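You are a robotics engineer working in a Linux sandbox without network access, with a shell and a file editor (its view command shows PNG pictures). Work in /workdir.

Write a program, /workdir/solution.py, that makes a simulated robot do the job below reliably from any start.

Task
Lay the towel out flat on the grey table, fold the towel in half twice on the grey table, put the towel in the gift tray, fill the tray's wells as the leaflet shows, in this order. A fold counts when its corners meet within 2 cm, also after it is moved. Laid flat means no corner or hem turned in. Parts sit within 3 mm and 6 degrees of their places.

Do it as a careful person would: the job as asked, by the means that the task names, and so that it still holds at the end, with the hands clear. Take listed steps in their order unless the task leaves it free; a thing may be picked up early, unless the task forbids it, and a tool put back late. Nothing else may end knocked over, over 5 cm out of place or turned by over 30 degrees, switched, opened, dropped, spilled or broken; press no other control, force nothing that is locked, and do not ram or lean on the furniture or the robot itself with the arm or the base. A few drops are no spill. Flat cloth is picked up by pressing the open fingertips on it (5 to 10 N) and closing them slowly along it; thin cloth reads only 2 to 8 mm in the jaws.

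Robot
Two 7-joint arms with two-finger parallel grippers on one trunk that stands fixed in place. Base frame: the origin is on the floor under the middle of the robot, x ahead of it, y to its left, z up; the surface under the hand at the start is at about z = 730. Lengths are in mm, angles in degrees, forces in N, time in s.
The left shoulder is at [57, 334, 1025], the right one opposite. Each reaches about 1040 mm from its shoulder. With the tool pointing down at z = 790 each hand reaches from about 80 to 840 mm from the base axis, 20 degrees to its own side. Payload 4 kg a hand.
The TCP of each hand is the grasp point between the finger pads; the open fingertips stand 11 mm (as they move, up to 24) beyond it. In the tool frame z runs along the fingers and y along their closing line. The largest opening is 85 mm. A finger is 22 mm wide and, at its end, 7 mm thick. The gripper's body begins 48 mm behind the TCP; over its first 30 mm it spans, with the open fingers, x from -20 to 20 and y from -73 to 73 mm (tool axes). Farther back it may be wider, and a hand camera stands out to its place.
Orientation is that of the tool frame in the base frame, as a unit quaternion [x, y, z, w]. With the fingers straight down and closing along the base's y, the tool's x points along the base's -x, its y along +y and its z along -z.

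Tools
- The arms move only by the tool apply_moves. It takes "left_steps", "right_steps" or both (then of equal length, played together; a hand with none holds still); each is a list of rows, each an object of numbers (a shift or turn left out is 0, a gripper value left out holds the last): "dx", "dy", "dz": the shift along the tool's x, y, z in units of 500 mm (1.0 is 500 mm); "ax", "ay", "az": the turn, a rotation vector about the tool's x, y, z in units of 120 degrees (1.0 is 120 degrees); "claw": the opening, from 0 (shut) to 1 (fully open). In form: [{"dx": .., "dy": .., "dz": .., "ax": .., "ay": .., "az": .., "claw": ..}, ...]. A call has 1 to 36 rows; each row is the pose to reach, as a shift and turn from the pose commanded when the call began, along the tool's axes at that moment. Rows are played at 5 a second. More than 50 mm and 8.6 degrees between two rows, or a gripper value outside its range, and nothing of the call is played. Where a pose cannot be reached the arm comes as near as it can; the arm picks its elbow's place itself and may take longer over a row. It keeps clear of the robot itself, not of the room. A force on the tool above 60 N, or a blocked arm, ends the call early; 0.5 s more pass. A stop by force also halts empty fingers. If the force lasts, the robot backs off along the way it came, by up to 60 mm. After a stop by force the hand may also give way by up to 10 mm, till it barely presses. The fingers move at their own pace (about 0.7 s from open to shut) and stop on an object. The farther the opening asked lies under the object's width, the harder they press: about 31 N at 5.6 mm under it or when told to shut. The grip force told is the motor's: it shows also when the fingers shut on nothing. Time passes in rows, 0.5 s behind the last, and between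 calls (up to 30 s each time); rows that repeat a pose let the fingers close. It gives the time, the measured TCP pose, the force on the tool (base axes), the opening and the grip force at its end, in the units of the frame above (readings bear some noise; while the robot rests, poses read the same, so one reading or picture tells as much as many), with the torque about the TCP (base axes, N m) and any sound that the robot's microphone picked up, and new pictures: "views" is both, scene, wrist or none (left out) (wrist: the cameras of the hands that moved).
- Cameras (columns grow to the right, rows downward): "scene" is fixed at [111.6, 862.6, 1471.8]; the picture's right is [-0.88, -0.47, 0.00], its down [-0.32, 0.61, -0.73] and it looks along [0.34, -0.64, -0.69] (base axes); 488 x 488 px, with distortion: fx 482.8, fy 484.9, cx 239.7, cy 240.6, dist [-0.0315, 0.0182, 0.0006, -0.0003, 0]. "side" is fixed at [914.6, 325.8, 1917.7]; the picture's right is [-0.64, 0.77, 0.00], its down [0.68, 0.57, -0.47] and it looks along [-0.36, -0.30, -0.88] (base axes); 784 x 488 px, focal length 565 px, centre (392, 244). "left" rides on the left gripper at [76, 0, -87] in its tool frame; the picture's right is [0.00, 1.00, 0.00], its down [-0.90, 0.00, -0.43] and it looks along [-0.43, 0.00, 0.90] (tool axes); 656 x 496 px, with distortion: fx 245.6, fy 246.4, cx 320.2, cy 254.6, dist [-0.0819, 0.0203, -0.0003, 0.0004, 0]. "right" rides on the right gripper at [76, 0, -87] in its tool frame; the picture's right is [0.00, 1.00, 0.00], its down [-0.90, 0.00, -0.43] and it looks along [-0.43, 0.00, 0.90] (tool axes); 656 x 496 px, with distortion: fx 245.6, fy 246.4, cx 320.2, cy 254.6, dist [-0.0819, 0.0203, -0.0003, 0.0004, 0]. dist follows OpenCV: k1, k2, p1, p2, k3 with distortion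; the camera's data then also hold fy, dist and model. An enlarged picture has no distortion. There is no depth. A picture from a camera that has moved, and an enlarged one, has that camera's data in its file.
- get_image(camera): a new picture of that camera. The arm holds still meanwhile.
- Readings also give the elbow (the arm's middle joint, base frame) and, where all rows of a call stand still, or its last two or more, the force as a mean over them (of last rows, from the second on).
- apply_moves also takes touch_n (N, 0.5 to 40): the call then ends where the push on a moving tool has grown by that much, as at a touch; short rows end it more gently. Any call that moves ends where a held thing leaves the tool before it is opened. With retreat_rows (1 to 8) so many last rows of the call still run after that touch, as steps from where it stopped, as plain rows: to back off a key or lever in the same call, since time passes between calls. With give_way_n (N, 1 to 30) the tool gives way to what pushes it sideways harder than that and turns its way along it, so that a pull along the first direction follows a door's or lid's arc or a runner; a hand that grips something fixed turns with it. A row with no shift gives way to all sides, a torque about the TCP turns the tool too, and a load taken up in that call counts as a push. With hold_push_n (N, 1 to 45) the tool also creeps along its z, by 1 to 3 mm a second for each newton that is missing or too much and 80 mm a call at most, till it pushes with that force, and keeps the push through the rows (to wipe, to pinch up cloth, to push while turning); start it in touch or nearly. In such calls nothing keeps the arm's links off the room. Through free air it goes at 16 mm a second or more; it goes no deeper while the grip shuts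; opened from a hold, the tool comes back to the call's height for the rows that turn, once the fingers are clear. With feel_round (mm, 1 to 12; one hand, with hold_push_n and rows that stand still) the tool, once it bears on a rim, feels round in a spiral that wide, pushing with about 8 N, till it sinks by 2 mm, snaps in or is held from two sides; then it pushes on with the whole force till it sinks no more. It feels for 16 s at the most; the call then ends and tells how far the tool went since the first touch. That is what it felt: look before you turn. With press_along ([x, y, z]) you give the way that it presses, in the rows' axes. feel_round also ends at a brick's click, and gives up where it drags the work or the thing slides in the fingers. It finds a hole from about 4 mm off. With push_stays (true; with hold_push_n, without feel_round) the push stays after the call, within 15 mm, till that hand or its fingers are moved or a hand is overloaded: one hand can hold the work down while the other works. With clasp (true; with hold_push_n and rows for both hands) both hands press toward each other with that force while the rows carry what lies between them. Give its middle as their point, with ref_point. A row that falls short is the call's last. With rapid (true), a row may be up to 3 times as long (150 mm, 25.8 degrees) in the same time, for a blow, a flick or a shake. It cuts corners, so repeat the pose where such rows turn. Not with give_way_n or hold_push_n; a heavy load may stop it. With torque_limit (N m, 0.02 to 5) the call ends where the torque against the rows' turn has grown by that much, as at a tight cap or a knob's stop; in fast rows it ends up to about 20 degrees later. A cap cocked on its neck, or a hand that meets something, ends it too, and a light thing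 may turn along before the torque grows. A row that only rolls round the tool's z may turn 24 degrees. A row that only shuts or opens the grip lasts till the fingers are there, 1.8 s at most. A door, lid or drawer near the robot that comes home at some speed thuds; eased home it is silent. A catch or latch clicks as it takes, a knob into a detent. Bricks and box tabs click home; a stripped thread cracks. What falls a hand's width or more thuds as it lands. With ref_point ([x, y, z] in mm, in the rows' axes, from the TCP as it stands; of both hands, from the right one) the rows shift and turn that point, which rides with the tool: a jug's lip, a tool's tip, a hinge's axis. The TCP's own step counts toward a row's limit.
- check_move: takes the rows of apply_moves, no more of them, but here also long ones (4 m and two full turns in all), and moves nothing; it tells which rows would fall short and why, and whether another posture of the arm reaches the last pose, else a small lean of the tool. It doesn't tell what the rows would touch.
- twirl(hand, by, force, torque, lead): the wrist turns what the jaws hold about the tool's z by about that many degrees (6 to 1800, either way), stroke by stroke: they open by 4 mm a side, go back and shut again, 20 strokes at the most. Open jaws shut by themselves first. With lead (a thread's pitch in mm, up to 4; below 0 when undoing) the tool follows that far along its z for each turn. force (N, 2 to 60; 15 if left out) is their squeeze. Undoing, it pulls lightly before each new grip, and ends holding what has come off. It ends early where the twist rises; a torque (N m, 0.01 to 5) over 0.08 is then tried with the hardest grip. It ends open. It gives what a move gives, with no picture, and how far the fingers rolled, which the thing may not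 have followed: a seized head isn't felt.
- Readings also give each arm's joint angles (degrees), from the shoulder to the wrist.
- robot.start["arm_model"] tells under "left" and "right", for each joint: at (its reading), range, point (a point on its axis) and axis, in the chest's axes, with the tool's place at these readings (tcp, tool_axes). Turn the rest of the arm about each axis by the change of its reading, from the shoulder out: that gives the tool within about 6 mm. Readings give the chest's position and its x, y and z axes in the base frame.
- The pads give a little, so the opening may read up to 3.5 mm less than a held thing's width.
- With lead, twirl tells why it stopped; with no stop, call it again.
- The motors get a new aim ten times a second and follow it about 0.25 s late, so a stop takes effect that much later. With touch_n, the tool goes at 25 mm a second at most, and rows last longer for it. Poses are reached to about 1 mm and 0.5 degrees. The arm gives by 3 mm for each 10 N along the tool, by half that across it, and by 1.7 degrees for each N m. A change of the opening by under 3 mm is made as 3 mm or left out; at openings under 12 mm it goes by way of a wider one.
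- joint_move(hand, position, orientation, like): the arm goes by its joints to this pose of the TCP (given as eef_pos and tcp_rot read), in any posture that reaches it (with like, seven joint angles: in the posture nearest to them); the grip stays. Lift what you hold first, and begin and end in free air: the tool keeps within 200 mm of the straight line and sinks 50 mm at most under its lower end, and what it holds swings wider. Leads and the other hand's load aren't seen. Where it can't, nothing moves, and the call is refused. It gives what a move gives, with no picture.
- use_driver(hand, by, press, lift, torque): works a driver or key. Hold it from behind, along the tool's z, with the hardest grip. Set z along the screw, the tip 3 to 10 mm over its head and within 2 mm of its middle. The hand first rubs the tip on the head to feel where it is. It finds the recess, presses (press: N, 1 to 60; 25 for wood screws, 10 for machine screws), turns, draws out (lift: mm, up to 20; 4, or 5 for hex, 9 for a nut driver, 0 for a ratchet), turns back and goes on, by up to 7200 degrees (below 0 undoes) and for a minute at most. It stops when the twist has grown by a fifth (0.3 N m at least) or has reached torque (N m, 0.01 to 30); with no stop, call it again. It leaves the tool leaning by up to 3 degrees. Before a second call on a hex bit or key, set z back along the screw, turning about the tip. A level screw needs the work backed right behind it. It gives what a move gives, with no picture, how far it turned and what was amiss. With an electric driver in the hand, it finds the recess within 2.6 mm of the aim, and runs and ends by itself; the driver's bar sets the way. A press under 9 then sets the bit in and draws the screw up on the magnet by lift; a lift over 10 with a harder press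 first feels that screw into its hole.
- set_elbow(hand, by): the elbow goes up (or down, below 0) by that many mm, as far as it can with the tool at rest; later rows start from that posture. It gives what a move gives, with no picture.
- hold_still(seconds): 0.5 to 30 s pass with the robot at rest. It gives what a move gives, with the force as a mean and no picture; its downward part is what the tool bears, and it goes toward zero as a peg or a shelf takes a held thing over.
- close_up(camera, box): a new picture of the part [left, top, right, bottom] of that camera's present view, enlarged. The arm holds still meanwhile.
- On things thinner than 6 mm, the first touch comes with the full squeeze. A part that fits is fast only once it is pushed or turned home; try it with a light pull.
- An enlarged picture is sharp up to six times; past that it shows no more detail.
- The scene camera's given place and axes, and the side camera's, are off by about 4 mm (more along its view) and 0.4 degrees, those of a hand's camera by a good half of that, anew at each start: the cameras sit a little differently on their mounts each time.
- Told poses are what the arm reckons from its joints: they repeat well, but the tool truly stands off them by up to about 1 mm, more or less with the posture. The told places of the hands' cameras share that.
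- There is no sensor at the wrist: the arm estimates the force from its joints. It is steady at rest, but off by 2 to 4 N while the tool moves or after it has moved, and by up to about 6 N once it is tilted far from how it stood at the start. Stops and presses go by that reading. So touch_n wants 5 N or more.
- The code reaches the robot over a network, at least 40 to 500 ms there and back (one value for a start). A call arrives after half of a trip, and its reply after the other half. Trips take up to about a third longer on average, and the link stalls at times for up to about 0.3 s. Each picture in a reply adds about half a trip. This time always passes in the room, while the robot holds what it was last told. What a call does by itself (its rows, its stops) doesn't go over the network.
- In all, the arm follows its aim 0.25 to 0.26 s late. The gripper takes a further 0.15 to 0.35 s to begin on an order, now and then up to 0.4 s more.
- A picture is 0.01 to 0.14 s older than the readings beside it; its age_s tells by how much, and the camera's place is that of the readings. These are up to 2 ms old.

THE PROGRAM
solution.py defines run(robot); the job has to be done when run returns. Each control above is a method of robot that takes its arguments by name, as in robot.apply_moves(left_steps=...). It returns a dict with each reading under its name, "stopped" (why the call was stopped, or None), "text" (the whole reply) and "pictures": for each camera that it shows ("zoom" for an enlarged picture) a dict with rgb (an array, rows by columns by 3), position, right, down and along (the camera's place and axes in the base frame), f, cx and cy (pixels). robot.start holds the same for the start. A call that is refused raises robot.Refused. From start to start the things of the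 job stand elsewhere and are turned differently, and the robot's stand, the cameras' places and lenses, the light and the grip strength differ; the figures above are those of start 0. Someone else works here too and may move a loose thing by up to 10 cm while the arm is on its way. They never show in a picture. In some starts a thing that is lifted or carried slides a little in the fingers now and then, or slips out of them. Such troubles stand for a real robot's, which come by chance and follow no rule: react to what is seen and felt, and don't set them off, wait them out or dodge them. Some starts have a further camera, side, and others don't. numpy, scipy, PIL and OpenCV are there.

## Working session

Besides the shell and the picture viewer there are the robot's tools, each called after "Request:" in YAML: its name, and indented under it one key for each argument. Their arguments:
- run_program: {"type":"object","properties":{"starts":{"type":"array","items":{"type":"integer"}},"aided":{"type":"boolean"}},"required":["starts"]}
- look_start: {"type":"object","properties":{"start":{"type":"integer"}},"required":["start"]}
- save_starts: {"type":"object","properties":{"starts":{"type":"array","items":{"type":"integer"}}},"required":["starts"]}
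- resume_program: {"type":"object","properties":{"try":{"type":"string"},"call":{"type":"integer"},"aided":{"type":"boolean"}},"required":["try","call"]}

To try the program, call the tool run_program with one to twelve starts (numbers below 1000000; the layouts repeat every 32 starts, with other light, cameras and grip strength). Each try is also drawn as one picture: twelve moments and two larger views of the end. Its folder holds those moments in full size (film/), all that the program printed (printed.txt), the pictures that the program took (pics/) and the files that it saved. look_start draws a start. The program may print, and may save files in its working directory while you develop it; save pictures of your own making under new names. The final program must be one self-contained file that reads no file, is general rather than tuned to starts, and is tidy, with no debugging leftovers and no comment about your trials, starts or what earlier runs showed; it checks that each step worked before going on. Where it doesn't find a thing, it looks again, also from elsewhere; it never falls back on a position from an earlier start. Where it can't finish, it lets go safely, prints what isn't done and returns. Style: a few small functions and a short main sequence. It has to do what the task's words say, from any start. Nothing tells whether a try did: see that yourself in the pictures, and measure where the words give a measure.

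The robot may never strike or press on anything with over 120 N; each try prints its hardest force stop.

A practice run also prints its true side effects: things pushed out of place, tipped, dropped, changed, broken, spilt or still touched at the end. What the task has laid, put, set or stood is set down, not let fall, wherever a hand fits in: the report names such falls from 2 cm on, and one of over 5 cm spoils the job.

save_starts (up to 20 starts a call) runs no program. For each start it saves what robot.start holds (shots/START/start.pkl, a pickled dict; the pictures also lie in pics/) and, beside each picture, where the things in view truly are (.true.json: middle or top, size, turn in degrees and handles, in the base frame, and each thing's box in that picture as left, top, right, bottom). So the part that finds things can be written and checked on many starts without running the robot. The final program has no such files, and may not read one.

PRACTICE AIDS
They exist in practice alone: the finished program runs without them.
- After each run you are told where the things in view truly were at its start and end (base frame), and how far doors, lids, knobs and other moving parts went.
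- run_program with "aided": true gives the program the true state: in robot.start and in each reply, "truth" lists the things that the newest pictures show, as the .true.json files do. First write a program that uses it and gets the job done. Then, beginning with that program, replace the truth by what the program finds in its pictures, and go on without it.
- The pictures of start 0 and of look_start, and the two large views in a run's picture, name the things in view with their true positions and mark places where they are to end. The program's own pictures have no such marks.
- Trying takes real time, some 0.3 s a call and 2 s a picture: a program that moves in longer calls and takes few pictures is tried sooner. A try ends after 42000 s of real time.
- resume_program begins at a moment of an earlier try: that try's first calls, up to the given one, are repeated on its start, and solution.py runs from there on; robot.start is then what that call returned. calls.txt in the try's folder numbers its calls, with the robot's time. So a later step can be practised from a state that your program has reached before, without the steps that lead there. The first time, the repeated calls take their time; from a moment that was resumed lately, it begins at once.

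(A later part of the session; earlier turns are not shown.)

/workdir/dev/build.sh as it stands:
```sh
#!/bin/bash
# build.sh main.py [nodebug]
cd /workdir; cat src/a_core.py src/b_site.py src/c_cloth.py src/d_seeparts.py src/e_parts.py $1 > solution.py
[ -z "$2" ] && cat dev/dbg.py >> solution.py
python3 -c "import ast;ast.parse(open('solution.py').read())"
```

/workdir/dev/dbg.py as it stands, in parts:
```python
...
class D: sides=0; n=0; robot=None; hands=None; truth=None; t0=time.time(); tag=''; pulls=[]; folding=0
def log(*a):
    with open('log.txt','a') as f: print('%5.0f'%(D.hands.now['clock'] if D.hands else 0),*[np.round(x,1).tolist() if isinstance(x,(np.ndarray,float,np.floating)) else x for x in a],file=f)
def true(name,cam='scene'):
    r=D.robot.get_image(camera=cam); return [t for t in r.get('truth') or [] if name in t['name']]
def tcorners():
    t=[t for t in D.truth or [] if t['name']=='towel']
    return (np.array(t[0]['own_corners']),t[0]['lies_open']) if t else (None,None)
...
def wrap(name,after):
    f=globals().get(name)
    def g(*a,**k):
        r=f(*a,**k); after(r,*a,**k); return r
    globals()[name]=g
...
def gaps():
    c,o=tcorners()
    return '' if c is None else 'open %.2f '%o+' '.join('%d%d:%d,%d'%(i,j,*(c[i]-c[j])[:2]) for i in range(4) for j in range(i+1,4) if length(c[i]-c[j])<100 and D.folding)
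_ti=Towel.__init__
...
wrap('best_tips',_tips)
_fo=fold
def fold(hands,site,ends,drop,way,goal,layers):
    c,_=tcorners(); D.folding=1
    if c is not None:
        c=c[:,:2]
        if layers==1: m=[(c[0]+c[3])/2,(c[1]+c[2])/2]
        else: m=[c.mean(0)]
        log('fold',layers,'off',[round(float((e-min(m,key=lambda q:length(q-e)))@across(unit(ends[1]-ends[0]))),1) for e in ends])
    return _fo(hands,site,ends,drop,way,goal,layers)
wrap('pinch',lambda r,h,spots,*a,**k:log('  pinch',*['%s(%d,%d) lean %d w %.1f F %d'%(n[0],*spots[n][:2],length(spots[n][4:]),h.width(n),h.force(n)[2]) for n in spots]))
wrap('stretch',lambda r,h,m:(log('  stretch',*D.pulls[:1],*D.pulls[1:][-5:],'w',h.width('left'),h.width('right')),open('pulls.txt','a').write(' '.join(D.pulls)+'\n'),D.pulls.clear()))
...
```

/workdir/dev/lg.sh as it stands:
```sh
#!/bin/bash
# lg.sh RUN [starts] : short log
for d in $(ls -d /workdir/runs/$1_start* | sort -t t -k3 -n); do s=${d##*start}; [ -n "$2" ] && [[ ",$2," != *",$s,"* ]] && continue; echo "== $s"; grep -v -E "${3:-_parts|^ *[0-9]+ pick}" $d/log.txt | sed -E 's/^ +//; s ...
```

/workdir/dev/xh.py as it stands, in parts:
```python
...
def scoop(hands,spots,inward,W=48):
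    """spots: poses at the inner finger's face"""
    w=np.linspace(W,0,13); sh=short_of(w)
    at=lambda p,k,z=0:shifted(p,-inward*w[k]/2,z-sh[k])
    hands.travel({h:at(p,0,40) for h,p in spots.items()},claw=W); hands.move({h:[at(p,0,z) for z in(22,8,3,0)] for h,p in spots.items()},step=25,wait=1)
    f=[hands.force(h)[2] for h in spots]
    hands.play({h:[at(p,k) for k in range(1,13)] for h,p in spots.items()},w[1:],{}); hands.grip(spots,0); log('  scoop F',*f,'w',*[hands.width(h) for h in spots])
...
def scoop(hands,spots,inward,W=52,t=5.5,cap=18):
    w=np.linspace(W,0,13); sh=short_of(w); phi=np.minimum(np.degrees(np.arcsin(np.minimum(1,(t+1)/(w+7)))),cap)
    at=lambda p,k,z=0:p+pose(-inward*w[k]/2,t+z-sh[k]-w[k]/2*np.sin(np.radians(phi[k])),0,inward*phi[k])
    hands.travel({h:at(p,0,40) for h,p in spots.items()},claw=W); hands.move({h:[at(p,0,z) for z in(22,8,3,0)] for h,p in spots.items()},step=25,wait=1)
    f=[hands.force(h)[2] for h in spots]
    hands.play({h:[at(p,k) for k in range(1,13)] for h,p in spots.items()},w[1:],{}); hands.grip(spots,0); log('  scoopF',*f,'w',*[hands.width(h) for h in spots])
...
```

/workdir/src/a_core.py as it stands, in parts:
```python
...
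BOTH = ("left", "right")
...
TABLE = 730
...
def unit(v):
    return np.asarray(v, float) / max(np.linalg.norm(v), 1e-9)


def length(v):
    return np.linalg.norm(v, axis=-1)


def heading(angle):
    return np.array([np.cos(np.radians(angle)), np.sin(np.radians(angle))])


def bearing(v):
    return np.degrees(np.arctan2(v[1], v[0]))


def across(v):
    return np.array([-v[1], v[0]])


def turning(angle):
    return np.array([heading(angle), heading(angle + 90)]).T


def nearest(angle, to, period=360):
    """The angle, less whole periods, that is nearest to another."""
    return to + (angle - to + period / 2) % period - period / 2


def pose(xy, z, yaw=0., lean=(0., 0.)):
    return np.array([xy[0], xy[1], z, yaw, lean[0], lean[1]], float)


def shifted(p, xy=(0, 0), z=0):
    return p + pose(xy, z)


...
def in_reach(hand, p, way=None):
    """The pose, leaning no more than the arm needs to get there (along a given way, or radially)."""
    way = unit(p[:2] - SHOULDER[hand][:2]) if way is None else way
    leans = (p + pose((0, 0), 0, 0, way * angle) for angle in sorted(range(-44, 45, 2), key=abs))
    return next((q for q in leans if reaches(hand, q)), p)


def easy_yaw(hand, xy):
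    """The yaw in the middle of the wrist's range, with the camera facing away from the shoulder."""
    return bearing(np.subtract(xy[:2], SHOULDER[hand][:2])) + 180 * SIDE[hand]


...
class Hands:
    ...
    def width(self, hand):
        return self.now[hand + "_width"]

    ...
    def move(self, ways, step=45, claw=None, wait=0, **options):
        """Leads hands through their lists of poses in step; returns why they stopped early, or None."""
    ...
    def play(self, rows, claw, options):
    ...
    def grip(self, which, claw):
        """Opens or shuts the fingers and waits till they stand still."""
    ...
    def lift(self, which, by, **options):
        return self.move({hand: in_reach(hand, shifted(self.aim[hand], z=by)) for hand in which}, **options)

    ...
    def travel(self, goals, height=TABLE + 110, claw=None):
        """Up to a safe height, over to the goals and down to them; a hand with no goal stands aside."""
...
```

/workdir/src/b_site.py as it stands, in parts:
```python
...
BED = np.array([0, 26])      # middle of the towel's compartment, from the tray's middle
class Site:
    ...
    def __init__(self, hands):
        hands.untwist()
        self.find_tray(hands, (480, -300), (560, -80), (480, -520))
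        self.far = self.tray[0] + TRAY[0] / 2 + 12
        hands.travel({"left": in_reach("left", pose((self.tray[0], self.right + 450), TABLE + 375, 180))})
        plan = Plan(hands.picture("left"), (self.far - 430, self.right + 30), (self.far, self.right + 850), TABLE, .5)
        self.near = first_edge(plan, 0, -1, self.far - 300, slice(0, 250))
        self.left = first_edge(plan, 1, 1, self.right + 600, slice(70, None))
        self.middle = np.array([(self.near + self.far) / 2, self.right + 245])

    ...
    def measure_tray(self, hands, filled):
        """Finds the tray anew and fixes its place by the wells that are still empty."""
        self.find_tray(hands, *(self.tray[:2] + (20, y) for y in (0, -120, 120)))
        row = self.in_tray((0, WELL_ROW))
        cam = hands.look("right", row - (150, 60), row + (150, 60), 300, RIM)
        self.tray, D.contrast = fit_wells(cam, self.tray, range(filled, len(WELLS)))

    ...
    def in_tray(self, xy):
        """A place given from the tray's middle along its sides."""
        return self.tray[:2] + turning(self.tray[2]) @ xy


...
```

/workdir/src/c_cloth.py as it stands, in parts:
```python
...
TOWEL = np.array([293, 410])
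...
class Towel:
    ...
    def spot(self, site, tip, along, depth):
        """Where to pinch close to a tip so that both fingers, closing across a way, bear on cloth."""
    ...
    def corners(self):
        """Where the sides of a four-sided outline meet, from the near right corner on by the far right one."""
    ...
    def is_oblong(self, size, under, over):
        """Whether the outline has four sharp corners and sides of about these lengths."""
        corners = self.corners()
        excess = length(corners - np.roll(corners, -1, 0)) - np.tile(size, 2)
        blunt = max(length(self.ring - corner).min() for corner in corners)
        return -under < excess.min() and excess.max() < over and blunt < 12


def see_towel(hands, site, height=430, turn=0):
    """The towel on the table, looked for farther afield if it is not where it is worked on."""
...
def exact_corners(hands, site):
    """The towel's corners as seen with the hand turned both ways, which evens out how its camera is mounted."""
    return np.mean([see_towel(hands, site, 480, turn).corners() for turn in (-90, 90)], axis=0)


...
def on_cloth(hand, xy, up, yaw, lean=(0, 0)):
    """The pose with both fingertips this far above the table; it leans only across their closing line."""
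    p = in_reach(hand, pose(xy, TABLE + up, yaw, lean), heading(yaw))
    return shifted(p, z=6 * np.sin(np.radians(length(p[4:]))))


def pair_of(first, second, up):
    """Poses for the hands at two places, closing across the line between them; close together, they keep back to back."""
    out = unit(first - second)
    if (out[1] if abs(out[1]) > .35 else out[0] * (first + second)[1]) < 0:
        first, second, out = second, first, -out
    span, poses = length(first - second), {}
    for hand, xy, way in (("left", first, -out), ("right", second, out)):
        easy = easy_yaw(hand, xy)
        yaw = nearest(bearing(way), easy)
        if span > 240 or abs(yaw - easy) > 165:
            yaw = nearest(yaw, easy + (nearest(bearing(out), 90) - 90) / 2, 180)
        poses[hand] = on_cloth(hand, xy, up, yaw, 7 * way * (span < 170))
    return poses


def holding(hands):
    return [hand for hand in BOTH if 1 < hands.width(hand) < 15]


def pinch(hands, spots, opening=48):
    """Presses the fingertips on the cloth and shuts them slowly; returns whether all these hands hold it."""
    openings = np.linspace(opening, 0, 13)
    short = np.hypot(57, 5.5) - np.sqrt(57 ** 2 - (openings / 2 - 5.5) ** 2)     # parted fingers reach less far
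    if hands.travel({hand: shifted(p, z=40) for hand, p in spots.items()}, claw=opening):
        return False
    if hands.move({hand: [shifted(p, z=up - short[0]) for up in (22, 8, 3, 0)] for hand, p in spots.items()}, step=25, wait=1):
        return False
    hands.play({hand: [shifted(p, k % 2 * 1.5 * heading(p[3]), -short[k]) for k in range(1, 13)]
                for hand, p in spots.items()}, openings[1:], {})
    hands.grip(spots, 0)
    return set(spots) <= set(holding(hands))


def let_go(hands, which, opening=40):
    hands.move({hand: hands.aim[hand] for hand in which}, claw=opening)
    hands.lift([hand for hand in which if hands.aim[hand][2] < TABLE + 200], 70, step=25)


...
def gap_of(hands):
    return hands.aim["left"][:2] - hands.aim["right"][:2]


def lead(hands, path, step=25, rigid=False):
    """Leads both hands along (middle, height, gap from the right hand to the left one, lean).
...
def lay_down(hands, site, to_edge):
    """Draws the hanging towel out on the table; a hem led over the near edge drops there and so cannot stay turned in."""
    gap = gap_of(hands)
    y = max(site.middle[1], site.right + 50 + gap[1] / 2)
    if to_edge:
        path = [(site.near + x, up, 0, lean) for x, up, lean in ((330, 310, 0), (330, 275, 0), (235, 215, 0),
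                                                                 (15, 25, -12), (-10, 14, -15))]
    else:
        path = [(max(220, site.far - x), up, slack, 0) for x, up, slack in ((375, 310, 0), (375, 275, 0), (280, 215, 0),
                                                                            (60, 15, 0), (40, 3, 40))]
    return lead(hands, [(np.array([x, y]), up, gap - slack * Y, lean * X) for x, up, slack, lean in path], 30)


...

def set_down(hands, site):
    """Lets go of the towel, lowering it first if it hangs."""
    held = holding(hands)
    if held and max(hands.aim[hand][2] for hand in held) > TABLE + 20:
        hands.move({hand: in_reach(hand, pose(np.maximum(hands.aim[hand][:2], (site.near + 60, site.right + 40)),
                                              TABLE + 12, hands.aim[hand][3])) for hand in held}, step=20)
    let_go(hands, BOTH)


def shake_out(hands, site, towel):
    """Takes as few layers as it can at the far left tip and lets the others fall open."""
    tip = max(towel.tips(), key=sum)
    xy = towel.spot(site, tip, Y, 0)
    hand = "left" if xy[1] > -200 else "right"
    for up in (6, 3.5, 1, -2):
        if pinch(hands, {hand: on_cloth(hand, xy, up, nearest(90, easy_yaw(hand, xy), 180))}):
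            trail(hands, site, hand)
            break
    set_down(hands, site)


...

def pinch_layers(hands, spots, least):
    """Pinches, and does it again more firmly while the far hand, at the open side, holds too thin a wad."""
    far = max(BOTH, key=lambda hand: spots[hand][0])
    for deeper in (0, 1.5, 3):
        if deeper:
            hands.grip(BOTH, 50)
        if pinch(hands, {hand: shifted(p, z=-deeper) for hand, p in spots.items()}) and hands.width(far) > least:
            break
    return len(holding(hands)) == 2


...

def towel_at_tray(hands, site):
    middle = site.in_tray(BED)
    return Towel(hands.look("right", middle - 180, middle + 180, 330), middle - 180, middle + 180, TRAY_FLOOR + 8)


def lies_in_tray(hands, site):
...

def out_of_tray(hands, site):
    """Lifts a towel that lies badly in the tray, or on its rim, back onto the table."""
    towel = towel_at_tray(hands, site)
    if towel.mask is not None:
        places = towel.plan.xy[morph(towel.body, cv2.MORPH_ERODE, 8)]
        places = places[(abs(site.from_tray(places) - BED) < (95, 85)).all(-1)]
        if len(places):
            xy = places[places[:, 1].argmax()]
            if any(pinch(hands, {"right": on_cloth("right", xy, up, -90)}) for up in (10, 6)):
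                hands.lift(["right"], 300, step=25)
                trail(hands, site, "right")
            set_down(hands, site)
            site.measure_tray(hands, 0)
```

```bash
cd /workdir; python3 - <<'E'
import json,glob
for s in range(32):
    f=glob.glob(f'shots/{s}/**/*scene*.true.json',recursive=True)
    if not f: continue
    d=json.load(open(f[0])); d=d if isinstance(d,list) else d.get('things',d)
    print(s,[(t['name'][:5],[round(v) for v in t.get('centre',t.get('top',[0]))[:2]],round(t.get('yaw',0))) for t in d if any(k in t['name'] for k in('tray','leaf'))])
E
cat runs/048_start19/log.txt
```

```text
0 [('gift ', [475, -249], -90), ('gift ', [790, -116], -92), ('gift ', [475, -275], -90)]
1 [('gift ', [475, -349], -90), ('gift ', [475, -375], -90), ('gift ', [774, -142], -79)]
2 [('gift ', [525, -99], -90), ('gift ', [525, -125], -90)]
3 [('gift ', [575, -249], -90), ('gift ', [575, -275], -90), ('gift ', [894, -218], -80)]
4 [('gift ', [475, -299], -90), ('gift ', [475, -325], -90)]
5 [('gift ', [475, -249], -90), ('gift ', [475, -275], -90), ('gift ', [794, -121], -87)]
6 [('gift ', [425, -349], -90), ('gift ', [734, -264], -79), ('gift ', [425, -375], -90)]
7 [('gift ', [425, -299], -90), ('gift ', [734, -154], -99), ('gift ', [425, -325], -90)]
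8 [('gift ', [425, -399], -90), ('gift ', [739, -194], -82), ('gift ', [425, -425], -90)]
9 [('gift ', [375, -399], -90), ('gift ', [677, -360], -100), ('gift ', [375, -425], -90)]
10 [('gift ', [475, -349], -90), ('gift ', [753, -226], -95), ('gift ', [475, -375], -90)]
11 [('gift ', [425, 1], -90), ('gift ', [425, -25], -90), ('gift ', [707, 217], -86)]
12 [('gift ', [375, -449], -90), ('gift ', [375, -475], -90), ('gift ', [684, -277], -99)]
13 [('gift ', [475, -49], -90), ('gift ', [475, -75], -90)]
14 [('gift ', [475, -349], -90), ('gift ', [768, -198], -100), ('gift ', [475, -375], -90)]
15 [('gift ', [425, -449], -90), ('gift ', [683, -301], -90), ('gift ', [425, -475], -90)]
16 [('gift ', [475, -349], -90), ('gift ', [781, -303], -100), ('gift ', [475, -375], -90)]
17 [('gift ', [425, -599], -90), ('gift ', [733, -495], -91), ('gift ', [425, -625], -90)]
18 [('gift ', [375, -449], -90), ('gift ', [706, -390], -87), ('gift ', [375, -475], -90)]
19 [('gift ', [575, -249], -90), ('gift ', [575, -275], -90), ('gift ', [883, -95], -77)]
20 [('gift ', [425, -299], -90), ('gift ', [757, -105], -89), ('gift ', [425, -325], -90)]
21 [('gift ', [375, -349], -90), ('gift ', [644, -306], -91), ('gift ', [375, -375], -90)]
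22 [('gift ', [475, -249], -90), ('gift ', [785, -171], -99), ('gift ', [475, -275], -90)]
23 [('gift ', [425, -499], -90), ('gift ', [720, -466], -87), ('gift ', [425, -525], -90)]
24 [('gift ', [475, -349], -90), ('gift ', [475, -375], -90), ('gift ', [769, -184], -99)]
25 [('gift ', [475, -349], -90), ('gift ', [475, -375], -90), ('gift ', [784, -202], -88)]
26 [('gift ', [425, -299], -90), ('gift ', [707, -87], -83), ('gift ', [425, -325], -90)]
27 [('gift ', [475, -349], -90), ('gift ', [475, -375], -90), ('gift ', [813, -315], -85)]
28 [('gift ', [475, -249], -90), ('gift ', [760, -117], -81), ('gift ', [475, -275], -90)]
29 [('gift ', [475, -249], -90), ('gift ', [787, -174], -85), ('gift ', [475, -275], -90)]
30 [('gift ', [375, -399], -90), ('gift ', [685, -305], -77), ('gift ', [375, -425], -90)]
31 [('gift ', [475, -349], -90), ('gift ', [772, -296], -83), ('gift ', [475, -375], -90)]
  284 s01_towel #3 share 0.26 sides [208, 154, 209, 152] blunt 4 open 0.25 
  300   scoopF 4.4 5.2 w 8.0 8.0
  300     scoop -3,2,9 4,2,8 0,1,1 -2,-5,1 max 11 w 8.0 8.0
  303     hang -2,7,42 2,4,44 -3,-2,42 3,-10,39 max 17 w 8.0 6.5
  309     low -1,3,11 3,0,8 -1,0,3 -1,-2,1 max 11 w 8.0 6.8
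  314     end -2,3,11 4,0,8 -2,0,2 0,-2,1 max 11 w 70.0 70.0
  320 s05_towel #22 share 0.25 sides [210, 152, 206, 144] blunt 5 open 0.25 
  336   scoopF 6.1 5.1 w 8.0 5.6
  336     scoop -1,2,10 3,0,8 -1,0,2 -1,-2,1 max 10 w 8.0 5.6
  339     hang 4,9,41 2,2,45 -4,-3,41 -2,-9,35 max 19 w 7.7 5.3
  346     low 4,2,15 4,0,13 -4,-2,7 -3,0,6 max 12 w 7.7 5.3
  350     end 4,3,15 4,-1,13 -4,-1,7 -3,0,6 max 12 w 70.4 70.7
  357 s09_towel #41 share 0.26 sides [204, 145, 216, 142] blunt 5 open 0.25 
  357 END real 330
```

```bash
cd /workdir; cp -r src dev/src_before_B; python3 - <<'E'
import re
p='src/c_cloth.py'; s=open(p).read()
a=s.index('def pair_of('); b=s.index('def holding(')
s=s[:a]+'''def pair_of(first, second, up, bound_for=None):
    """Poses for the hands at two places, closing across the line between them; close together, they keep back to back."""
    out, y = unit(first - second), (first + (second if bound_for is None else bound_for))[1]
    if (out[1] if abs(out[1]) > .35 else out[0] * y) < 0:
        first, second, out = second, first, -out
    span, poses = length(first - second), {}
    for hand, xy, way in (("left", first, -out), ("right", second, out)):
        easy = easy_yaw(hand, xy)
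        yaw = nearest(bearing(way), easy)
        if span > 240 or abs(yaw - easy) > 165:
            yaw = nearest(yaw, easy + (nearest(bearing(out), 90) - 90) / 2, 180)
        poses[hand] = on_cloth(hand, xy, up, yaw, 7 * way * (span < 170))
    return poses


'''+s[b:]
a=s.index('def pinch(hands'); b=s.index('def let_go(')
s=s[:a]+'''def closing(spot, openings, scoop):
    """Poses that keep the fingertips on the cloth as they shut; to scoop along a way, one finger rests at the spot."""
    for k, opening in enumerate(openings):
        short = np.hypot(57, 5.5) - np.sqrt(57 ** 2 - (opening / 2 - 5.5) ** 2)     # parted fingers reach less far
        tilt = min(3.5 / (opening + 7), .17) * length(scoop)
        shift = -scoop * opening / 2 if scoop.any() else k % 2 * 1.5 * heading(spot[3])
        yield spot + pose(shift, -short - tilt * opening / 2, 0, np.degrees(tilt) * scoop)


def pinch(hands, spots, opening=48, scoop=0 * X, again=False):
    """Presses the fingertips on the cloth and shuts them slowly; returns whether all these hands hold it."""
    openings = np.linspace(opening, 0, opening // 4 + 1)
    ways = {hand: list(closing(spot, openings, scoop)) for hand, spot in spots.items()}
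    if again:
        hands.lift(spots, 8)
        hands.move({hand: hands.aim[hand] for hand in spots}, claw=opening, wait=2)
    elif hands.travel({hand: shifted(way[0], z=45) for hand, way in ways.items()}, claw=opening):
        return False
    ups = (3, 0) if again else (22, 8, 3, 0)
    if hands.move({hand: [shifted(way[0], z=up) for up in ups] for hand, way in ways.items()}, step=25, wait=1):
        return False
    hands.play({hand: way[1:] for hand, way in ways.items()}, openings[1:], {})
    hands.grip(spots, 0)
    return set(spots) <= set(holding(hands))


'''+s[b:]
s=s.replace('''    gap = gap_of(hands)
    y = max(site.middle[1], site.right + 50 + gap[1] / 2)
''','''    gap = gap_of(hands)
    y = max(site.middle[1], min(site.right + 50 + gap[1] / 2, 345))
''')
a=s.index('def pinch_layers('); b=s.index('def towel_at_tray(')
s=s[:a]+'''def fold(hands, spots, way, goal, drop, run_up):
    """Lifts the towel, pinched on its middle line, and draws the hanging halves out along a way, the crease to a goal."""
    gap, middle = 1.01 * gap_of(hands), (spots["left"][:2] + spots["right"][:2]) / 2
    square = length(gap) * (Y if way[0] else X * np.sign(gap[0]))
    turn = nearest(bearing(square) - bearing(gap), 0)
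    path = [(middle, drop / 2 + 18, gap)] + [(middle, drop + 22, turning(t * turn) @ gap) for t in (0, .33, .67, 1)]
    path += [(goal - way * back, up, square) for back, up in (
        (run_up, drop + 15), (run_up, drop + 14), (run_up, drop + 13), (run_up - 20, drop - 10),
        (run_up - 100, drop - 55), (20, 25), (0, 9))]
    if lead(hands, [(*step, 0 * X) for step in path], rigid=True) or len(holding(hands)) < 2:
        return False
    shares = np.array([.25, .5, .75, 1, 1, 1])
    hands.play({hand: [shifted(hands.aim[hand], 18 * t * way) for t in shares] for hand in BOTH}, 4 + 32 * shares, {})
    hands.lift(BOTH, 70, step=20)
    return True


def middle_line(corners):
    """Two places just inside the near and the far hem, halfway along them."""
    ends = (corners[[0, 1]] + corners[[3, 2]]) / 2
    return ends + np.outer((15, -14), unit(ends[1] - ends[0]))


def fold_twice(hands, site):
    """Folds the flat towel across its length, then across its width; returns whether both folds came out even."""
    spots = pair_of(*middle_line(exact_corners(hands, site)), -.5)
    if not (pinch(hands, spots) and fold(hands, spots, X, np.array([site.far - 65, site.right + 190]), 205, 270)
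            and see_towel(hands, site).is_oblong(TOWEL[::-1] / (2, 1), 9, 14)):
        return False
    spots = pair_of(*middle_line(exact_corners(hands, site)), -1.5)
    return (pinch(hands, spots) and pinch(hands, spots, 44, again=True)
            and fold(hands, spots, -Y, np.array([site.near + 150, site.right + 95]), 125, 215)
            and see_towel(hands, site).is_oblong(TOWEL[::-1] / 2, 9, 15))


def to_tray(hands, site):
    """Scoops up the folded towel's last crease, lifts it over the rim and draws it out in the tray."""
    site.measure_tray(hands, 0)
    near, far = see_towel(hands, site).corners()[:2]
    along, goal = unit(far - near), site.in_tray(BED + (-15, -10))
    inward = across(along)
    spots = pair_of(near + 16 * along + 56 * inward, far - 14 * along + 56 * inward, .5, goal)
    if pinch(hands, spots, 68, inward):
        middle, gap = (spots["left"][:2] + spots["right"][:2]) / 2, gap_of(hands)
        gap = length(gap) * np.sign(gap[0]) * heading(site.tray[2])
        lifting = [(middle + back * Y, up, gap, 0 * X) for back, up in ((20, 80), (50, 140))]
        landing = [(goal + back * Y, up, gap, 0 * X) for back, up in ((130, 140), (115, 105), (60, 60), (15, 30), (0, 19))]
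        if not (lead(hands, lifting, rigid=True) or lead(hands, landing, 15, rigid=True)):
            hands.move({hand: hands.aim[hand] for hand in BOTH}, claw=70, wait=2)
            hands.lift(BOTH, 90, step=20)
    set_down(hands, site)
    return lies_in_tray(hands, site)


'''+s[b:]
open(p,'w').write(s)

p='src/b_site.py'; s=open(p).read()
s=s.replace("self.right + 245])","min(self.right + 245, 340)])")
open(p,'w').write(s)

p='src/f_main.py'; s=open(p).read()
s=s.replace('''            out_of_tray(hands, site)
        shake_out''','''            out_of_tray(hands, site)
        set_down(hands, site)
        shake_out''')
open(p,'w').write(s)

p='dev/dbg.py'; s=open(p).read()
a=s.index('_fo=fold'); b=s.index("wrap('pinch'")
s=s[:a]+'''_fo=fold
def fold(hands,spots,way,*a):
    c,_=tcorners(); D.folding=1
    if c is not None and way[0]:
        c=c[:,:2]; u=unit(spots['left'][:2]-spots['right'][:2]); m=[(c[i]+c[j])/2 for i in range(4) for j in range(i) if 370<length(c[i]-c[j])<440]
        log('fold off',[round(float((p[:2]-min(m,key=lambda q:length(q-p[:2])))@across(u)),1) for p in spots.values()] if m else '')
    r=_fo(hands,spots,way,*a); r or log('  fold failed',hands.width('left'),hands.width('right')); return r
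'''+s[b:]
s=s.replace("' '.join('%d%d:%d,%d'%(i,j,*(c[i]-c[j])[:2]) for i in range(4) for j in range(i+1,4) if length(c[i]-c[j])<100 and D.folding)","(' '.join('%d,%d'%tuple((c[i]-c[j])[:2]) for i in range(4) for j in range(i+1,4) if length(c[i]-c[j])<100) if o>.35 else 'max %d'%max(length(a-b) for a in c for b in c))*D.folding")
open(p,'w').write(s)
E
grep -n "let_go(hands, BOTH)" src/c_cloth.py; dev/build.sh src/f_main.py; python3 -c "import solution"; sed -n '/^def let_go/,/^def take/p' src/c_cloth.py
```

```text
175:        let_go(hands, BOTH)
246:    let_go(hands, BOTH)
271:        let_go(hands, BOTH)
def let_go(hands, which, opening=40):
    hands.move({hand: hands.aim[hand] for hand in which}, claw=opening)
    hands.lift([hand for hand in which if hands.aim[hand][2] < TABLE + 200], 70, step=25)


def take_tips(hands, site, towel, tips):
```

```bash
cd /workdir; python3 - <<'E'
p='src/c_cloth.py'; s=open(p).read()
a=s.index('def set_down('); b=s.index('def shake_out(')
s=s[:a]+'''def set_down(hands, site):
    """Lets go of the towel, lowering it onto the free table first if it hangs."""
    held = holding(hands)
    if any(hands.aim[hand][1] < site.right + 20 for hand in held):
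        hands.lift(held, 80, step=20)
        by = site.right + 60 - min(hands.aim[hand][1] for hand in held)
        hands.move({hand: in_reach(hand, pose(hands.aim[hand][:2] + by * Y, *hands.aim[hand][2:4])) for hand in held}, step=20)
    if any(hands.aim[hand][2] > TABLE + 20 for hand in held):
        hands.move({hand: in_reach(hand, pose(np.maximum(hands.aim[hand][:2], (site.near + 60, site.right + 40)),
                                              TABLE + 12, hands.aim[hand][3])) for hand in held}, step=20)
    let_go(hands, BOTH)


'''+s[b:]
open(p,'w').write(s)
E
dev/build.sh src/f_main.py; python3 -c "import solution"
```

```text
(no output)
```

Request:
run_program:
  starts: [0,2,9,11,15,23]
  aided: true

```text
start 0: the program ran to its end; ended at 1827 s after 763 calls; force stops 0; side effects: none; picture: runs/049_start0/film.png
truly, at the start (base frame, mm): towel middle [500.0, 28.0, 753.0], its own corners [[529.0, 143.0, 732.0], [468.0, 47.0, 731.0], [390.0, -45.0, 741.0], [596.0, 47.0, 731.0]], 20% lying open; grey table top [615.0, 55.0, 730.0], turned -90.0 degrees; gift tray top [475.0, -249.0, 735.0], turned -90.0 degrees; cedar block middle [533.0, 384.0, 752.0], turned -123.0 degrees; cedar block middle [598.0, 389.0, 752.0], turned 35.0 degrees; soap bar middle [672.0, 325.0, 752.0], turned 90.0 degrees; teal mending spool middle [537.0, 472.0, 753.0], turned 121.0 degrees; yellow mending spool middle [374.0, 297.0, 753.0], turned -55.0 degrees; cream mending spool middle [383.0, 491.0, 753.0], turned 59.0 degrees; gift tray leaflet middle [790.0, -116.0, 863.0], turned -92.0 degrees; gift tray middle [475.0, -275.0, 745.0], turned -90.0 degrees
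truly, at the end (base frame, mm): towel middle [473.0, 10.0, 743.0], its own corners [[482.0, 24.0, 754.0], [439.0, 120.0, 748.0], [550.0, 201.0, 731.0], [411.0, 14.0, 766.0]], 27% lying open; grey table top [615.0, 55.0, 730.0], turned -90.0 degrees; gift tray top [475.0, -249.0, 735.0], turned -90.0 degrees; cedar block middle [623.0, 470.0, 752.0], turned -116.0 degrees; cedar block middle [729.0, 393.0, 752.0], turned 35.0 degrees; soap bar middle [728.0, 303.0, 752.0], turned 90.0 degrees; teal mending spool middle [537.0, 472.0, 753.0], turned 121.0 degrees; yellow mending spool middle [459.0, 514.0, 753.0], turned -24.0 degrees; cream mending spool middle [383.0, 491.0, 753.0], turned 59.0 degrees; hand wheel middle [350.0, -560.0, 761.0], turned 90.0 degrees; stretcher middle [530.0, -532.0, 747.0], turned 0.0 degrees; thumb nut middle [350.0, -630.0, 736.0], turned -90.0 degrees; gift tray middle [475.0, -275.0, 745.0], turned -90.0 degrees; loom beam middle [524.0, -590.0, 743.0], turned -90.0 degrees; gift tray leaflet middle [790.0, -116.0, 863.0], turned -92.0 degrees; thumb nut middle [350.0, -690.0, 736.0], turned -90.0 degrees
Not done: folding and packing the towel, filling the wells (the towel would not lie flat, fold evenly and stay so in the tray).

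start 2: the program ran to its end; ended at 1083 s after 527 calls; force stops 0; side effects: none; picture: runs/049_start2/film.png
truly, at the start (base frame, mm): towel middle [548.0, 311.0, 758.0], its own corners [[507.0, 412.0, 740.0], [512.0, 295.0, 731.0], [506.0, 214.0, 732.0], [636.0, 366.0, 735.0]], 18% lying open; grey table top [665.0, 205.0, 730.0], turned -90.0 degrees; gift tray top [525.0, -99.0, 735.0], turned -90.0 degrees; cedar block middle [736.0, 401.0, 752.0], turned -174.0 degrees; cedar block middle [609.0, 543.0, 752.0], turned 125.0 degrees; soap bar middle [431.0, 669.0, 752.0], turned -126.0 degrees; teal mending spool middle [667.0, 510.0, 753.0], turned 28.0 degrees; yellow mending spool middle [651.0, 598.0, 753.0], turned 160.0 degrees; cream mending spool middle [449.0, 567.0, 753.0], turned 78.0 degrees; gift tray middle [525.0, -125.0, 745.0], turned -90.0 degrees
truly, at the end (base frame, mm): towel middle [516.0, -70.0, 740.0], its own corners [[421.0, 7.0, 736.0], [429.0, 7.0, 738.0], [423.0, 9.0, 738.0], [415.0, -5.0, 745.0]], 26% lying open; grey table top [665.0, 205.0, 730.0], turned -90.0 degrees; gift tray top [525.0, -99.0, 735.0], turned -90.0 degrees; cedar block middle [574.0, -239.0, 762.0], turned 180.0 degrees; cedar block middle [533.0, -239.0, 762.0], turned 90.0 degrees; soap bar middle [625.0, -240.0, 762.0], turned -90.0 degrees; teal mending spool middle [411.0, -239.0, 763.0], turned -9.0 degrees; yellow mending spool middle [451.0, -239.0, 763.0], turned 112.0 degrees; cream mending spool middle [491.0, -240.0, 763.0], turned 22.0 degrees; gift tray middle [525.0, -125.0, 745.0], turned -90.0 degrees; stretcher middle [580.0, -382.0, 747.0], turned 0.0 degrees; loom beam middle [574.0, -440.0, 743.0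], turned -90.0 degrees; cross rail middle [580.0, -498.0, 736.0], turned 0.0 degrees; hand wheel middle [400.0, -410.0, 761.0], turned 90.0 degrees; keeper strip middle [580.0, -550.0, 735.0], turned -90.0 degrees; thumb nut middle [400.0, -480.0, 736.0], turned -90.0 degrees
Done: the folded towel is in the gift tray and the six wells are filled.

start 9: the program ran to its end; ended at 2314 s after 930 calls; force stops 0; side effects: none; picture: runs/049_start9/film.png
truly, at the start (base frame, mm): towel middle [440.0, -19.0, 756.0], its own corners [[423.0, 93.0, 740.0], [387.0, -10.0, 731.0], [370.0, -110.0, 735.0], [486.0, 64.0, 731.0]], 20% lying open; grey table top [515.0, -95.0, 730.0], turned -90.0 degrees; gift tray top [375.0, -399.0, 735.0], turned -90.0 degrees; cedar block middle [297.0, 160.0, 752.0], turned 97.0 degrees; cedar block middle [598.0, 228.0, 752.0], turned 114.0 degrees; soap bar middle [374.0, 186.0, 752.0], turned 32.0 degrees; teal mending spool middle [365.0, 252.0, 753.0], turned 62.0 degrees; yellow mending spool middle [266.0, 329.0, 753.0], turned 153.0 degrees; cream mending spool middle [408.0, 354.0, 753.0], turned -137.0 degrees; gift tray leaflet middle [677.0, -360.0, 863.0], turned -100.0 degrees; gift tray middle [375.0, -425.0, 745.0], turned -90.0 degrees
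truly, at the end (base frame, mm): towel middle [360.0, -370.0, 740.0], its own corners [[253.0, -316.0, 736.0], [259.0, -300.0, 736.0], [264.0, -298.0, 743.0], [274.0, -295.0, 739.0]], 25% lying open; grey table top [515.0, -95.0, 730.0], turned -90.0 degrees; gift tray top [373.0, -395.0, 735.0], turned -91.0 degrees; cedar block middle [420.0, -536.0, 762.0], turned 89.0 degrees; cedar block middle [380.0, -534.0, 762.0], turned 90.0 degrees; soap bar middle [472.0, -535.0, 762.0], turned 89.0 degrees; teal mending spool middle [258.0, -534.0, 763.0], turned 40.0 degrees; yellow mending spool middle [298.0, -534.0, 763.0], turned 125.0 degrees; cream mending spool middle [340.0, -535.0, 763.0], turned 178.0 degrees; gift tray middle [373.0, -421.0, 745.0], turned -91.0 degrees; stretcher middle [430.0, -682.0, 747.0], turned 0.0 degrees; loom beam middle [424.0, -740.0, 743.0], turned -90.0 degrees; gift tray leaflet middle [677.0, -360.0, 863.0], turned -100.0 degrees; hand wheel middle [250.0, -710.0, 761.0], turned 90.0 degrees; cross rail middle [430.0, -798.0, 736.0], turned 0.0 degrees; keeper strip middle [430.0, -850.0, 735.0], turned -90.0 degrees
Done: the folded towel is in the gift tray and the six wells are filled.

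start 11: the program ran to its end; ended at 1647 s after 688 calls; force stops 0; side effects: none; picture: runs/049_start11/film.png
truly, at the start (base frame, mm): towel middle [471.0, 316.0, 756.0], its own corners [[419.0, 425.0, 735.0], [435.0, 302.0, 731.0], [428.0, 191.0, 733.0], [506.0, 394.0, 736.0]], 20% lying open; grey table top [565.0, 305.0, 730.0], turned -90.0 degrees; gift tray top [425.0, 1.0, 735.0], turned -90.0 degrees; cedar block middle [458.0, 727.0, 752.0], turned -41.0 degrees; cedar block middle [310.0, 525.0, 752.0], turned -30.0 degrees; soap bar middle [491.0, 544.0, 752.0], turned -54.0 degrees; teal mending spool middle [300.0, 594.0, 753.0], turned 26.0 degrees; yellow mending spool middle [681.0, 698.0, 753.0], turned -70.0 degrees; cream mending spool middle [394.0, 652.0, 753.0], turned 168.0 degrees; gift tray middle [425.0, -25.0, 745.0], turned -90.0 degrees; gift tray leaflet middle [707.0, 217.0, 863.0], turned -86.0 degrees
truly, at the end (base frame, mm): towel middle [399.0, 338.0, 739.0], its own corners [[365.0, 479.0, 735.0], [471.0, 385.0, 734.0], [428.0, 180.0, 751.0], [398.0, 483.0, 734.0]], 34% lying open; grey table top [565.0, 305.0, 730.0], turned -90.0 degrees; gift tray top [425.0, 1.0, 735.0], turned -90.0 degrees; cedar block middle [458.0, 727.0, 752.0], turned -41.0 degrees; cedar block middle [538.0, 706.0, 752.0], turned -29.0 degrees; soap bar middle [674.0, 555.0, 752.0], turned -60.0 degrees; teal mending spool middle [283.0, 706.0, 753.0], turned 37.0 degrees; yellow mending spool middle [681.0, 698.0, 753.0], turned -70.0 degrees; cream mending spool middle [373.0, 706.0, 753.0], turned 174.0 degrees; hand wheel middle [300.0, -310.0, 761.0], turned 90.0 degrees; stretcher middle [480.0, -282.0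, 747.0], turned 0.0 degrees; loom beam middle [474.0, -340.0, 743.0], turned -90.0 degrees; gift tray leaflet middle [707.0, 217.0, 863.0], turned -86.0 degrees; gift tray middle [425.0, -25.0, 745.0], turned -90.0 degrees; thumb nut middle [300.0, -380.0, 736.0], turned -90.0 degrees; cross rail middle [480.0, -398.0, 736.0], turned 0.0 degrees
Not done: folding and packing the towel, filling the wells (the towel would not lie flat, fold evenly and stay so in the tray).

start 15: the program ran to its end; ended at 1349 s after 565 calls; force stops 0; side effects: none; picture: runs/049_start15/film.png
truly, at the start (base frame, mm): towel middle [509.0, -169.0, 753.0], its own corners [[426.0, -63.0, 731.0], [470.0, -189.0, 731.0], [468.0, -260.0, 739.0], [511.0, -106.0, 732.0]], 20% lying open; grey table top [565.0, -145.0, 730.0], turned -90.0 degrees; gift tray top [425.0, -449.0, 735.0], turned -90.0 degrees; cedar block middle [596.0, 209.0, 752.0], turned 168.0 degrees; cedar block middle [357.0, 260.0, 752.0], turned -132.0 degrees; soap bar middle [635.0, 139.0, 752.0], turned 155.0 degrees; teal mending spool middle [498.0, 160.0, 753.0], turned -165.0 degrees; yellow mending spool middle [446.0, 299.0, 753.0], turned -41.0 degrees; cream mending spool middle [556.0, 112.0, 753.0], turned 116.0 degrees; gift tray leaflet middle [683.0, -301.0, 863.0], turned -90.0 degrees; gift tray middle [425.0, -475.0, 745.0], turned -90.0 degrees
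truly, at the end (base frame, mm): towel middle [397.0, -426.0, 741.0], its own corners [[310.0, -345.0, 736.0], [317.0, -364.0, 738.0], [309.0, -342.0, 740.0], [311.0, -339.0, 745.0]], 25% lying open; grey table top [565.0, -145.0, 730.0], turned -90.0 degrees; gift tray top [399.0, -452.0, 735.0], turned -92.0 degrees; cedar block middle [441.0, -593.0, 762.0], turned 177.0 degrees; cedar block middle [403.0, -592.0, 762.0], turned 178.0 degrees; soap bar middle [494.0, -596.0, 762.0], turned 89.0 degrees; teal mending spool middle [279.0, -586.0, 763.0], turned 178.0 degrees; yellow mending spool middle [320.0, -588.0, 763.0], turned -68.0 degrees; cream mending spool middle [362.0, -590.0, 763.0], turned 104.0 degrees; gift tray middle [398.0, -478.0, 745.0], turned -92.0 degrees; stretcher middle [480.0, -732.0, 747.0], turned 0.0 degrees; loom beam middle [474.0, -790.0, 743.0], turned -90.0 degrees; hand wheel middle [300.0, -760.0, 761.0], turned 90.0 degrees; cross rail middle [480.0, -848.0, 736.0], turned 0.0 degrees; thumb nut middle [300.0, -830.0, 736.0], turned -90.0 degrees; keeper strip middle [480.0, -900.0, 735.0], turned -90.0 degrees
Done: the folded towel is in the gift tray and the six wells are filled.

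start 23: the program ran to its end; ended at 1817 s after 816 calls; force stops 0; side effects: none; picture: runs/049_start23/film.png
truly, at the start (base frame, mm): towel middle [392.0, -114.0, 751.0], its own corners [[381.0, -12.0, 731.0], [357.0, -121.0, 731.0], [330.0, -241.0, 735.0], [421.0, -87.0, 731.0]], 20% lying open; grey table top [565.0, -195.0, 730.0], turned -90.0 degrees; gift tray top [425.0, -499.0, 735.0], turned -90.0 degrees; cedar block middle [351.0, 117.0, 752.0], turned 35.0 degrees; cedar block middle [354.0, 203.0, 752.0], turned 96.0 degrees; soap bar middle [464.0, 166.0, 752.0], turned 60.0 degrees; teal mending spool middle [618.0, 206.0, 753.0], turned -159.0 degrees; yellow mending spool middle [697.0, 110.0, 753.0], turned -80.0 degrees; cream mending spool middle [602.0, -36.0, 753.0], turned 102.0 degrees; gift tray leaflet middle [720.0, -466.0, 863.0], turned -87.0 degrees; gift tray middle [425.0, -525.0, 745.0], turned -90.0 degrees
truly, at the end (base frame, mm): towel middle [413.0, -468.0, 741.0], its own corners [[322.0, -411.0, 743.0], [308.0, -404.0, 742.0], [309.0, -390.0, 744.0], [340.0, -387.0, 736.0]], 27% lying open; grey table top [565.0, -195.0, 730.0], turned -90.0 degrees; gift tray top [423.0, -498.0, 735.0], turned -91.0 degrees; cedar block middle [470.0, -638.0, 762.0], turned 0.0 degrees; cedar block middle [430.0, -637.0, 762.0], turned 89.0 degrees; soap bar middle [522.0, -639.0, 762.0], turned 89.0 degrees; teal mending spool middle [307.0, -636.0, 763.0], turned 163.0 degrees; yellow mending spool middle [348.0, -636.0, 763.0], turned -98.0 degrees; cream mending spool middle [389.0, -637.0, 763.0], turned 100.0 degrees; gift tray middle [423.0, -524.0, 745.0], turned -91.0 degrees; stretcher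 middle [480.0, -782.0, 747.0], turned 0.0 degrees; gift tray leaflet middle [720.0, -466.0, 863.0], turned -87.0 degrees; loom beam middle [474.0, -840.0, 743.0], turned -90.0 degrees; hand wheel middle [300.0, -810.0, 761.0], turned 90.0 degrees; cross rail middle [480.0, -898.0, 736.0], turned 0.0 degrees; keeper strip middle [480.0, -950.0, 735.0], turned -90.0 degrees
Done: the folded towel is in the gift tray and the six wells are filled.
```

```bash
cd /workdir; dev/lg.sh 049 0,11 '_parts|pinch|stretch|survey' | cut -c1-130
```

```text
== 0
8 site [476.0,-278.0,0.0] 1.50 291.0 629.0 -135.0 567.0
86 s07 0.21 [169,155,162,329] blunt 66 open 0.20 
140 s08 0.47 [328,533,143,158] blunt 95 open 0.47 
173 s09 0.40 [170,317,242,212] blunt 58 open 0.40 
208 s10 0.40 [134,293,273,218] blunt 59 open 0.41 
244 s11 0.24 [213,407,120,118] blunt 32 open 0.26 
279 s12 0.31 [619,579,166,200] blunt 427 open 0.32 
317 s13 0.29 [154,495,341,0] blunt 89 open 0.30 
354 s14 0.52 [291,379,267,235] blunt 80 open 0.52 
388 s15 0.54 [261,387,268,217] blunt 105 open 0.55 
423 s16 0.86 [268,402,230,399] blunt 6 open 0.84 
446 to edge
456 s17 0.79 [233,412,233,401] blunt 2 open 0.81 
492 trail left
495 shake_out
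499 s18 0.44 [77,372,63,431] blunt 27 open 0.44 
538 s19 0.45 [176,421,250,0] blunt 70 open 0.46 
576 s20 0.57 [1897,1900,259,201] blunt 1698 open 0.57 
608 s21 0.71 [220,384,240,415] blunt 13 open 0.71 
631 to edge
638 s22 0.78 [233,405,230,403] blunt 3 open 0.81 
646 draw_in
651 s23 0.99 [289,403,289,415] blunt 1 open 0.98 
674 fold off [-2.8,-2.9]
693 s26 0.52 [209,299,206,303] blunt 10 open 0.51 8,13 -3,-11
747 s29 0.32 [194,174,91,161] blunt 6 open 0.31 max 142
752 s30 0.32 [194,174,92,161] blunt 6 open 0.31 max 142
780 trail left
785 shake_out
789 s31 0.29 [237,121,157,230] blunt 13 open 0.28 
828 s32 0.25 [141,325,53,240] blunt 19 open 0.25 
863 s33 0.23 [157,204,136,266] blunt 21 open 0.23 
899 s34 0.23 [655,388,132,452] blunt 441 open 0.23 
935 s35 0.25 [190,408,120,218] blunt 52 open 0.25 
970 s36 0.25 [121,401,124,244] blunt 45 open 0.25 
1006 s37 0.26 [108,406,117,244] blunt 40 open 0.26 
1042 s38 0.28 [242,218,221,334] blunt 50 open 0.28 
1065 STOP row 2 (left hand): the held thing left the tool at [459.8,287.8,1101.6] [460.0,-67.3,1101.8]
1079 trail right
1087 s39 0.26 [147,242,102,197] blunt 17 open 0.26 
1140 s40 0.53 [244,433,224,0] blunt 82 open 0.53 
1176 s41 0.39 [448,501,260,203] blunt 262 open 0.38 
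1212 trail left
1217 shake_out
1220 s42 0.34 [134,452,106,303] blunt 50 open 0.34 
1256 s43 0.45 [264,437,262,467] blunt 278 open 0.45 
1289 s44 0.67 [228,391,172,384] blunt 4 open 0.67 
1314 to edge
1320 s45 0.77 [228,407,236,397] blunt 10 open 0.80 
1329 draw_in
1333 s46 0.99 [293,407,290,410] blunt 5 open 0.97 
1357 fold off [-1.6,-3.6]
1376 s49 0.53 [211,289,205,322] blunt 29 open 0.53 36,-33 -12,29
1380 s50 0.53 [211,289,205,323] blunt 29 open 0.53 36,-33 -12,29
1408 trail left
1413 shake_out
1417 s51 0.27 [171,227,139,177] blunt 28 open 0.26 
1454 s52 0.34 [202,189,325,326] blunt 86 open 0.34 
1488 s53 0.29 [240,142,546,695] blunt 409 open 0.29 
1522 s54 0.33 [217,214,132,144] blunt 76 open 0.34 
1563 s55 0.37 [5437,342,134,5507] blunt 5432 open 0.37 
1598 s56 0.26 [198,163,298,411] blunt 80 open 0.26 
1636 s57 0.26 [141,296,151,127] blunt 30 open 0.26 
1674 s58 0.31 [159,285,143,163] blunt 57 open 0.31 
1714 s59 0.33 [164,391,258,128] blunt 53 open 0.33 
1750 s60 0.31 [183,520,376,176] blunt 128 open 0.32 
1790 s61 0.33 [181,362,213,179] blunt 29 open 0.34 
1818 trail left
1823 shake_out
1826 END real 6108
== 11
9 site [428.0,-30.0,0.0] 1.16 231.0 581.0 113.0 823.0
95 s11 0.21 [172,798,523,315] blunt 582 open 0.20 
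145 s12 0.55 [250,488,263,0] blunt 85 open 0.54 
178 s13 0.84 [261,393,224,413] blunt 3 open 0.82 
200 to edge
207 s14 0.81 [237,410,228,415] blunt 2 open 0.82 
215 draw_in
219 s15 1.02 [297,408,292,419] blunt 2 open 1.00 
243 fold off [1.8,0.8]
261 s18 0.52 [210,300,206,298] blunt 6 open 0.50 -6,-5 7,-2
313 s21 0.29 [208,156,205,166] blunt 5 open 0.28 max 51
317 s22 0.29 [208,156,205,166] blunt 5 open 0.28 max 51
345 trail left
349 shake_out
353 s23 0.30 [68,305,132,231] blunt 16 open 0.30 
375 STOP row 4 (left hand): the held thing left the tool at [327.2,492.8,1085.8] [321.7,186.6,1086.2]
389 SHORT r [406,510,733,-90,14,33] at [409,513,745,-90] 0,0.0,0.0001],[0.0,1.0,0.0002],[-0.0001,-0.0002,1.0]]
389 trail right
393 SHORT r [409,513,815,-90,14,34] at [407,510,803,-90] est axes: [[1.0,0.0,0.0],[0.0,1.0,0.0],[0.0,0.0,1.0]]
397 s24 0.18 [95,171,131,177] blunt 7 open 0.17 
419 SHORT l [406,419,1080,270,0,-7] at [414,446,1025,261] r [406,261,1080,90,16,7] at [380,305,1000,76] row 12 (row 12: joint 7 at
439 trail right
446 s25 0.39 [160,309,110,271] blunt 13 open 0.38 
483 s26 0.49 [239,427,226,0] blunt 82 open 0.47 
516 s27 0.45 [147,274,253,185] blunt 81 open 0.44 
553 s28 0.57 [577,364,222,342] blunt 292 open 0.55 
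584 s29 0.64 [576,297,220,347] blunt 272 open 0.61 
618 s30 0.57 [165,352,183,305] blunt 6 open 0.56 
665 s31 0.61 [240,356,184,343] blunt 14 open 0.60 
706 s32 0.77 [263,358,266,358] blunt 8 open 0.75 
728 to edge
738 s33 0.70 [238,371,229,352] blunt 16 open 0.71 
773 trail left
777 shake_out
781 s34 0.37 [163,199,174,325] blunt 31 open 0.36 
813 s35 0.33 [216,366,240,156] blunt 66 open 0.32 
846 s36 0.34 [267,382,264,159] blunt 56 open 0.33 
885 s37 0.38 [268,227,274,345] blunt 66 open 0.37 
926 s38 0.56 [186,405,218,298] blunt 18 open 0.53 
960 s39 0.50 [125,371,188,308] blunt 15 open 0.49 
993 s40 0.74 [248,305,251,380] blunt 11 open 0.71 
1016 to edge
1023 s41 0.72 [202,396,231,361] blunt 11 open 0.73 
1032 draw_in
1036 s42 0.91 [290,401,298,378] blunt 13 open 0.88 
1065 s43 0.78 [234,345,276,368] blunt 1 open 0.76 
1088 to edge
1095 s44 0.77 [208,415,232,412] blunt 5 open 0.77 
1103 draw_in
1107 s45 0.99 [293,400,293,412] blunt 24 open 0.94 
1112 s46 0.99 [293,402,292,417] blunt 26 open 0.94 
1137 trail left
1142 shake_out
1145 s47 0.42 [195,333,229,178] blunt 76 open 0.40 
1182 s48 0.44 [254,117,198,392] blunt 83 open 0.43 
1216 s49 0.68 [193,387,245,326] blunt 10 open 0.65 
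1255 untwist left [132,-48,134,93,40,55,-102] [-17,7,8,86,-1,85,26]
1258 s50 0.72 [189,363,222,417] blunt 2 open 0.69 
1281 to edge
1288 s51 0.68 [207,391,179,404] blunt 8 open 0.69 
1297 draw_in
1301 s52 1.02 [295,409,283,416] blunt 19 open 0.99 
1330 s53 0.88 [256,388,265,414] blunt 12 open 0.85 
1352 to edge
1360 s54 0.81 [239,402,230,412] blunt 18 open 0.81 
1368 draw_in
1372 s55 1.01 [295,406,289,418] blunt 22 open 0.98 
1377 s56 1.01 [294,410,285,418] blunt 22 open 0.98 
1402 trail left
1406 shake_out
1410 s57 0.38 [200,151,125,286] blunt 82 open 0.37 
1452 s58 0.43 [408,454,236,219] blunt 88 open 0.42 
1485 s59 0.60 [207,354,168,320] blunt 11 open 0.58 
1518 s60 0.72 [238,358,215,386] blunt 14 open 0.70 
1540 to edge
1547 s61 0.66 [218,317,235,371] blunt 2 open 0.68 
1556 draw_in
1560 s62 0.87 [266,331,293,389] blunt 12 open 0.85 
1583 to edge
1589 s63 0.73 [223,367,234,378] blunt 2 open 0.74 
1598 draw_in
1602 s64 0.94 [277,369,295,388] blunt 4 open 0.92 
1606 s65 0.94 [278,370,295,388] blunt 4 open 0.92 
1641 trail left
1644 shake_out
1646 END real 5008
```

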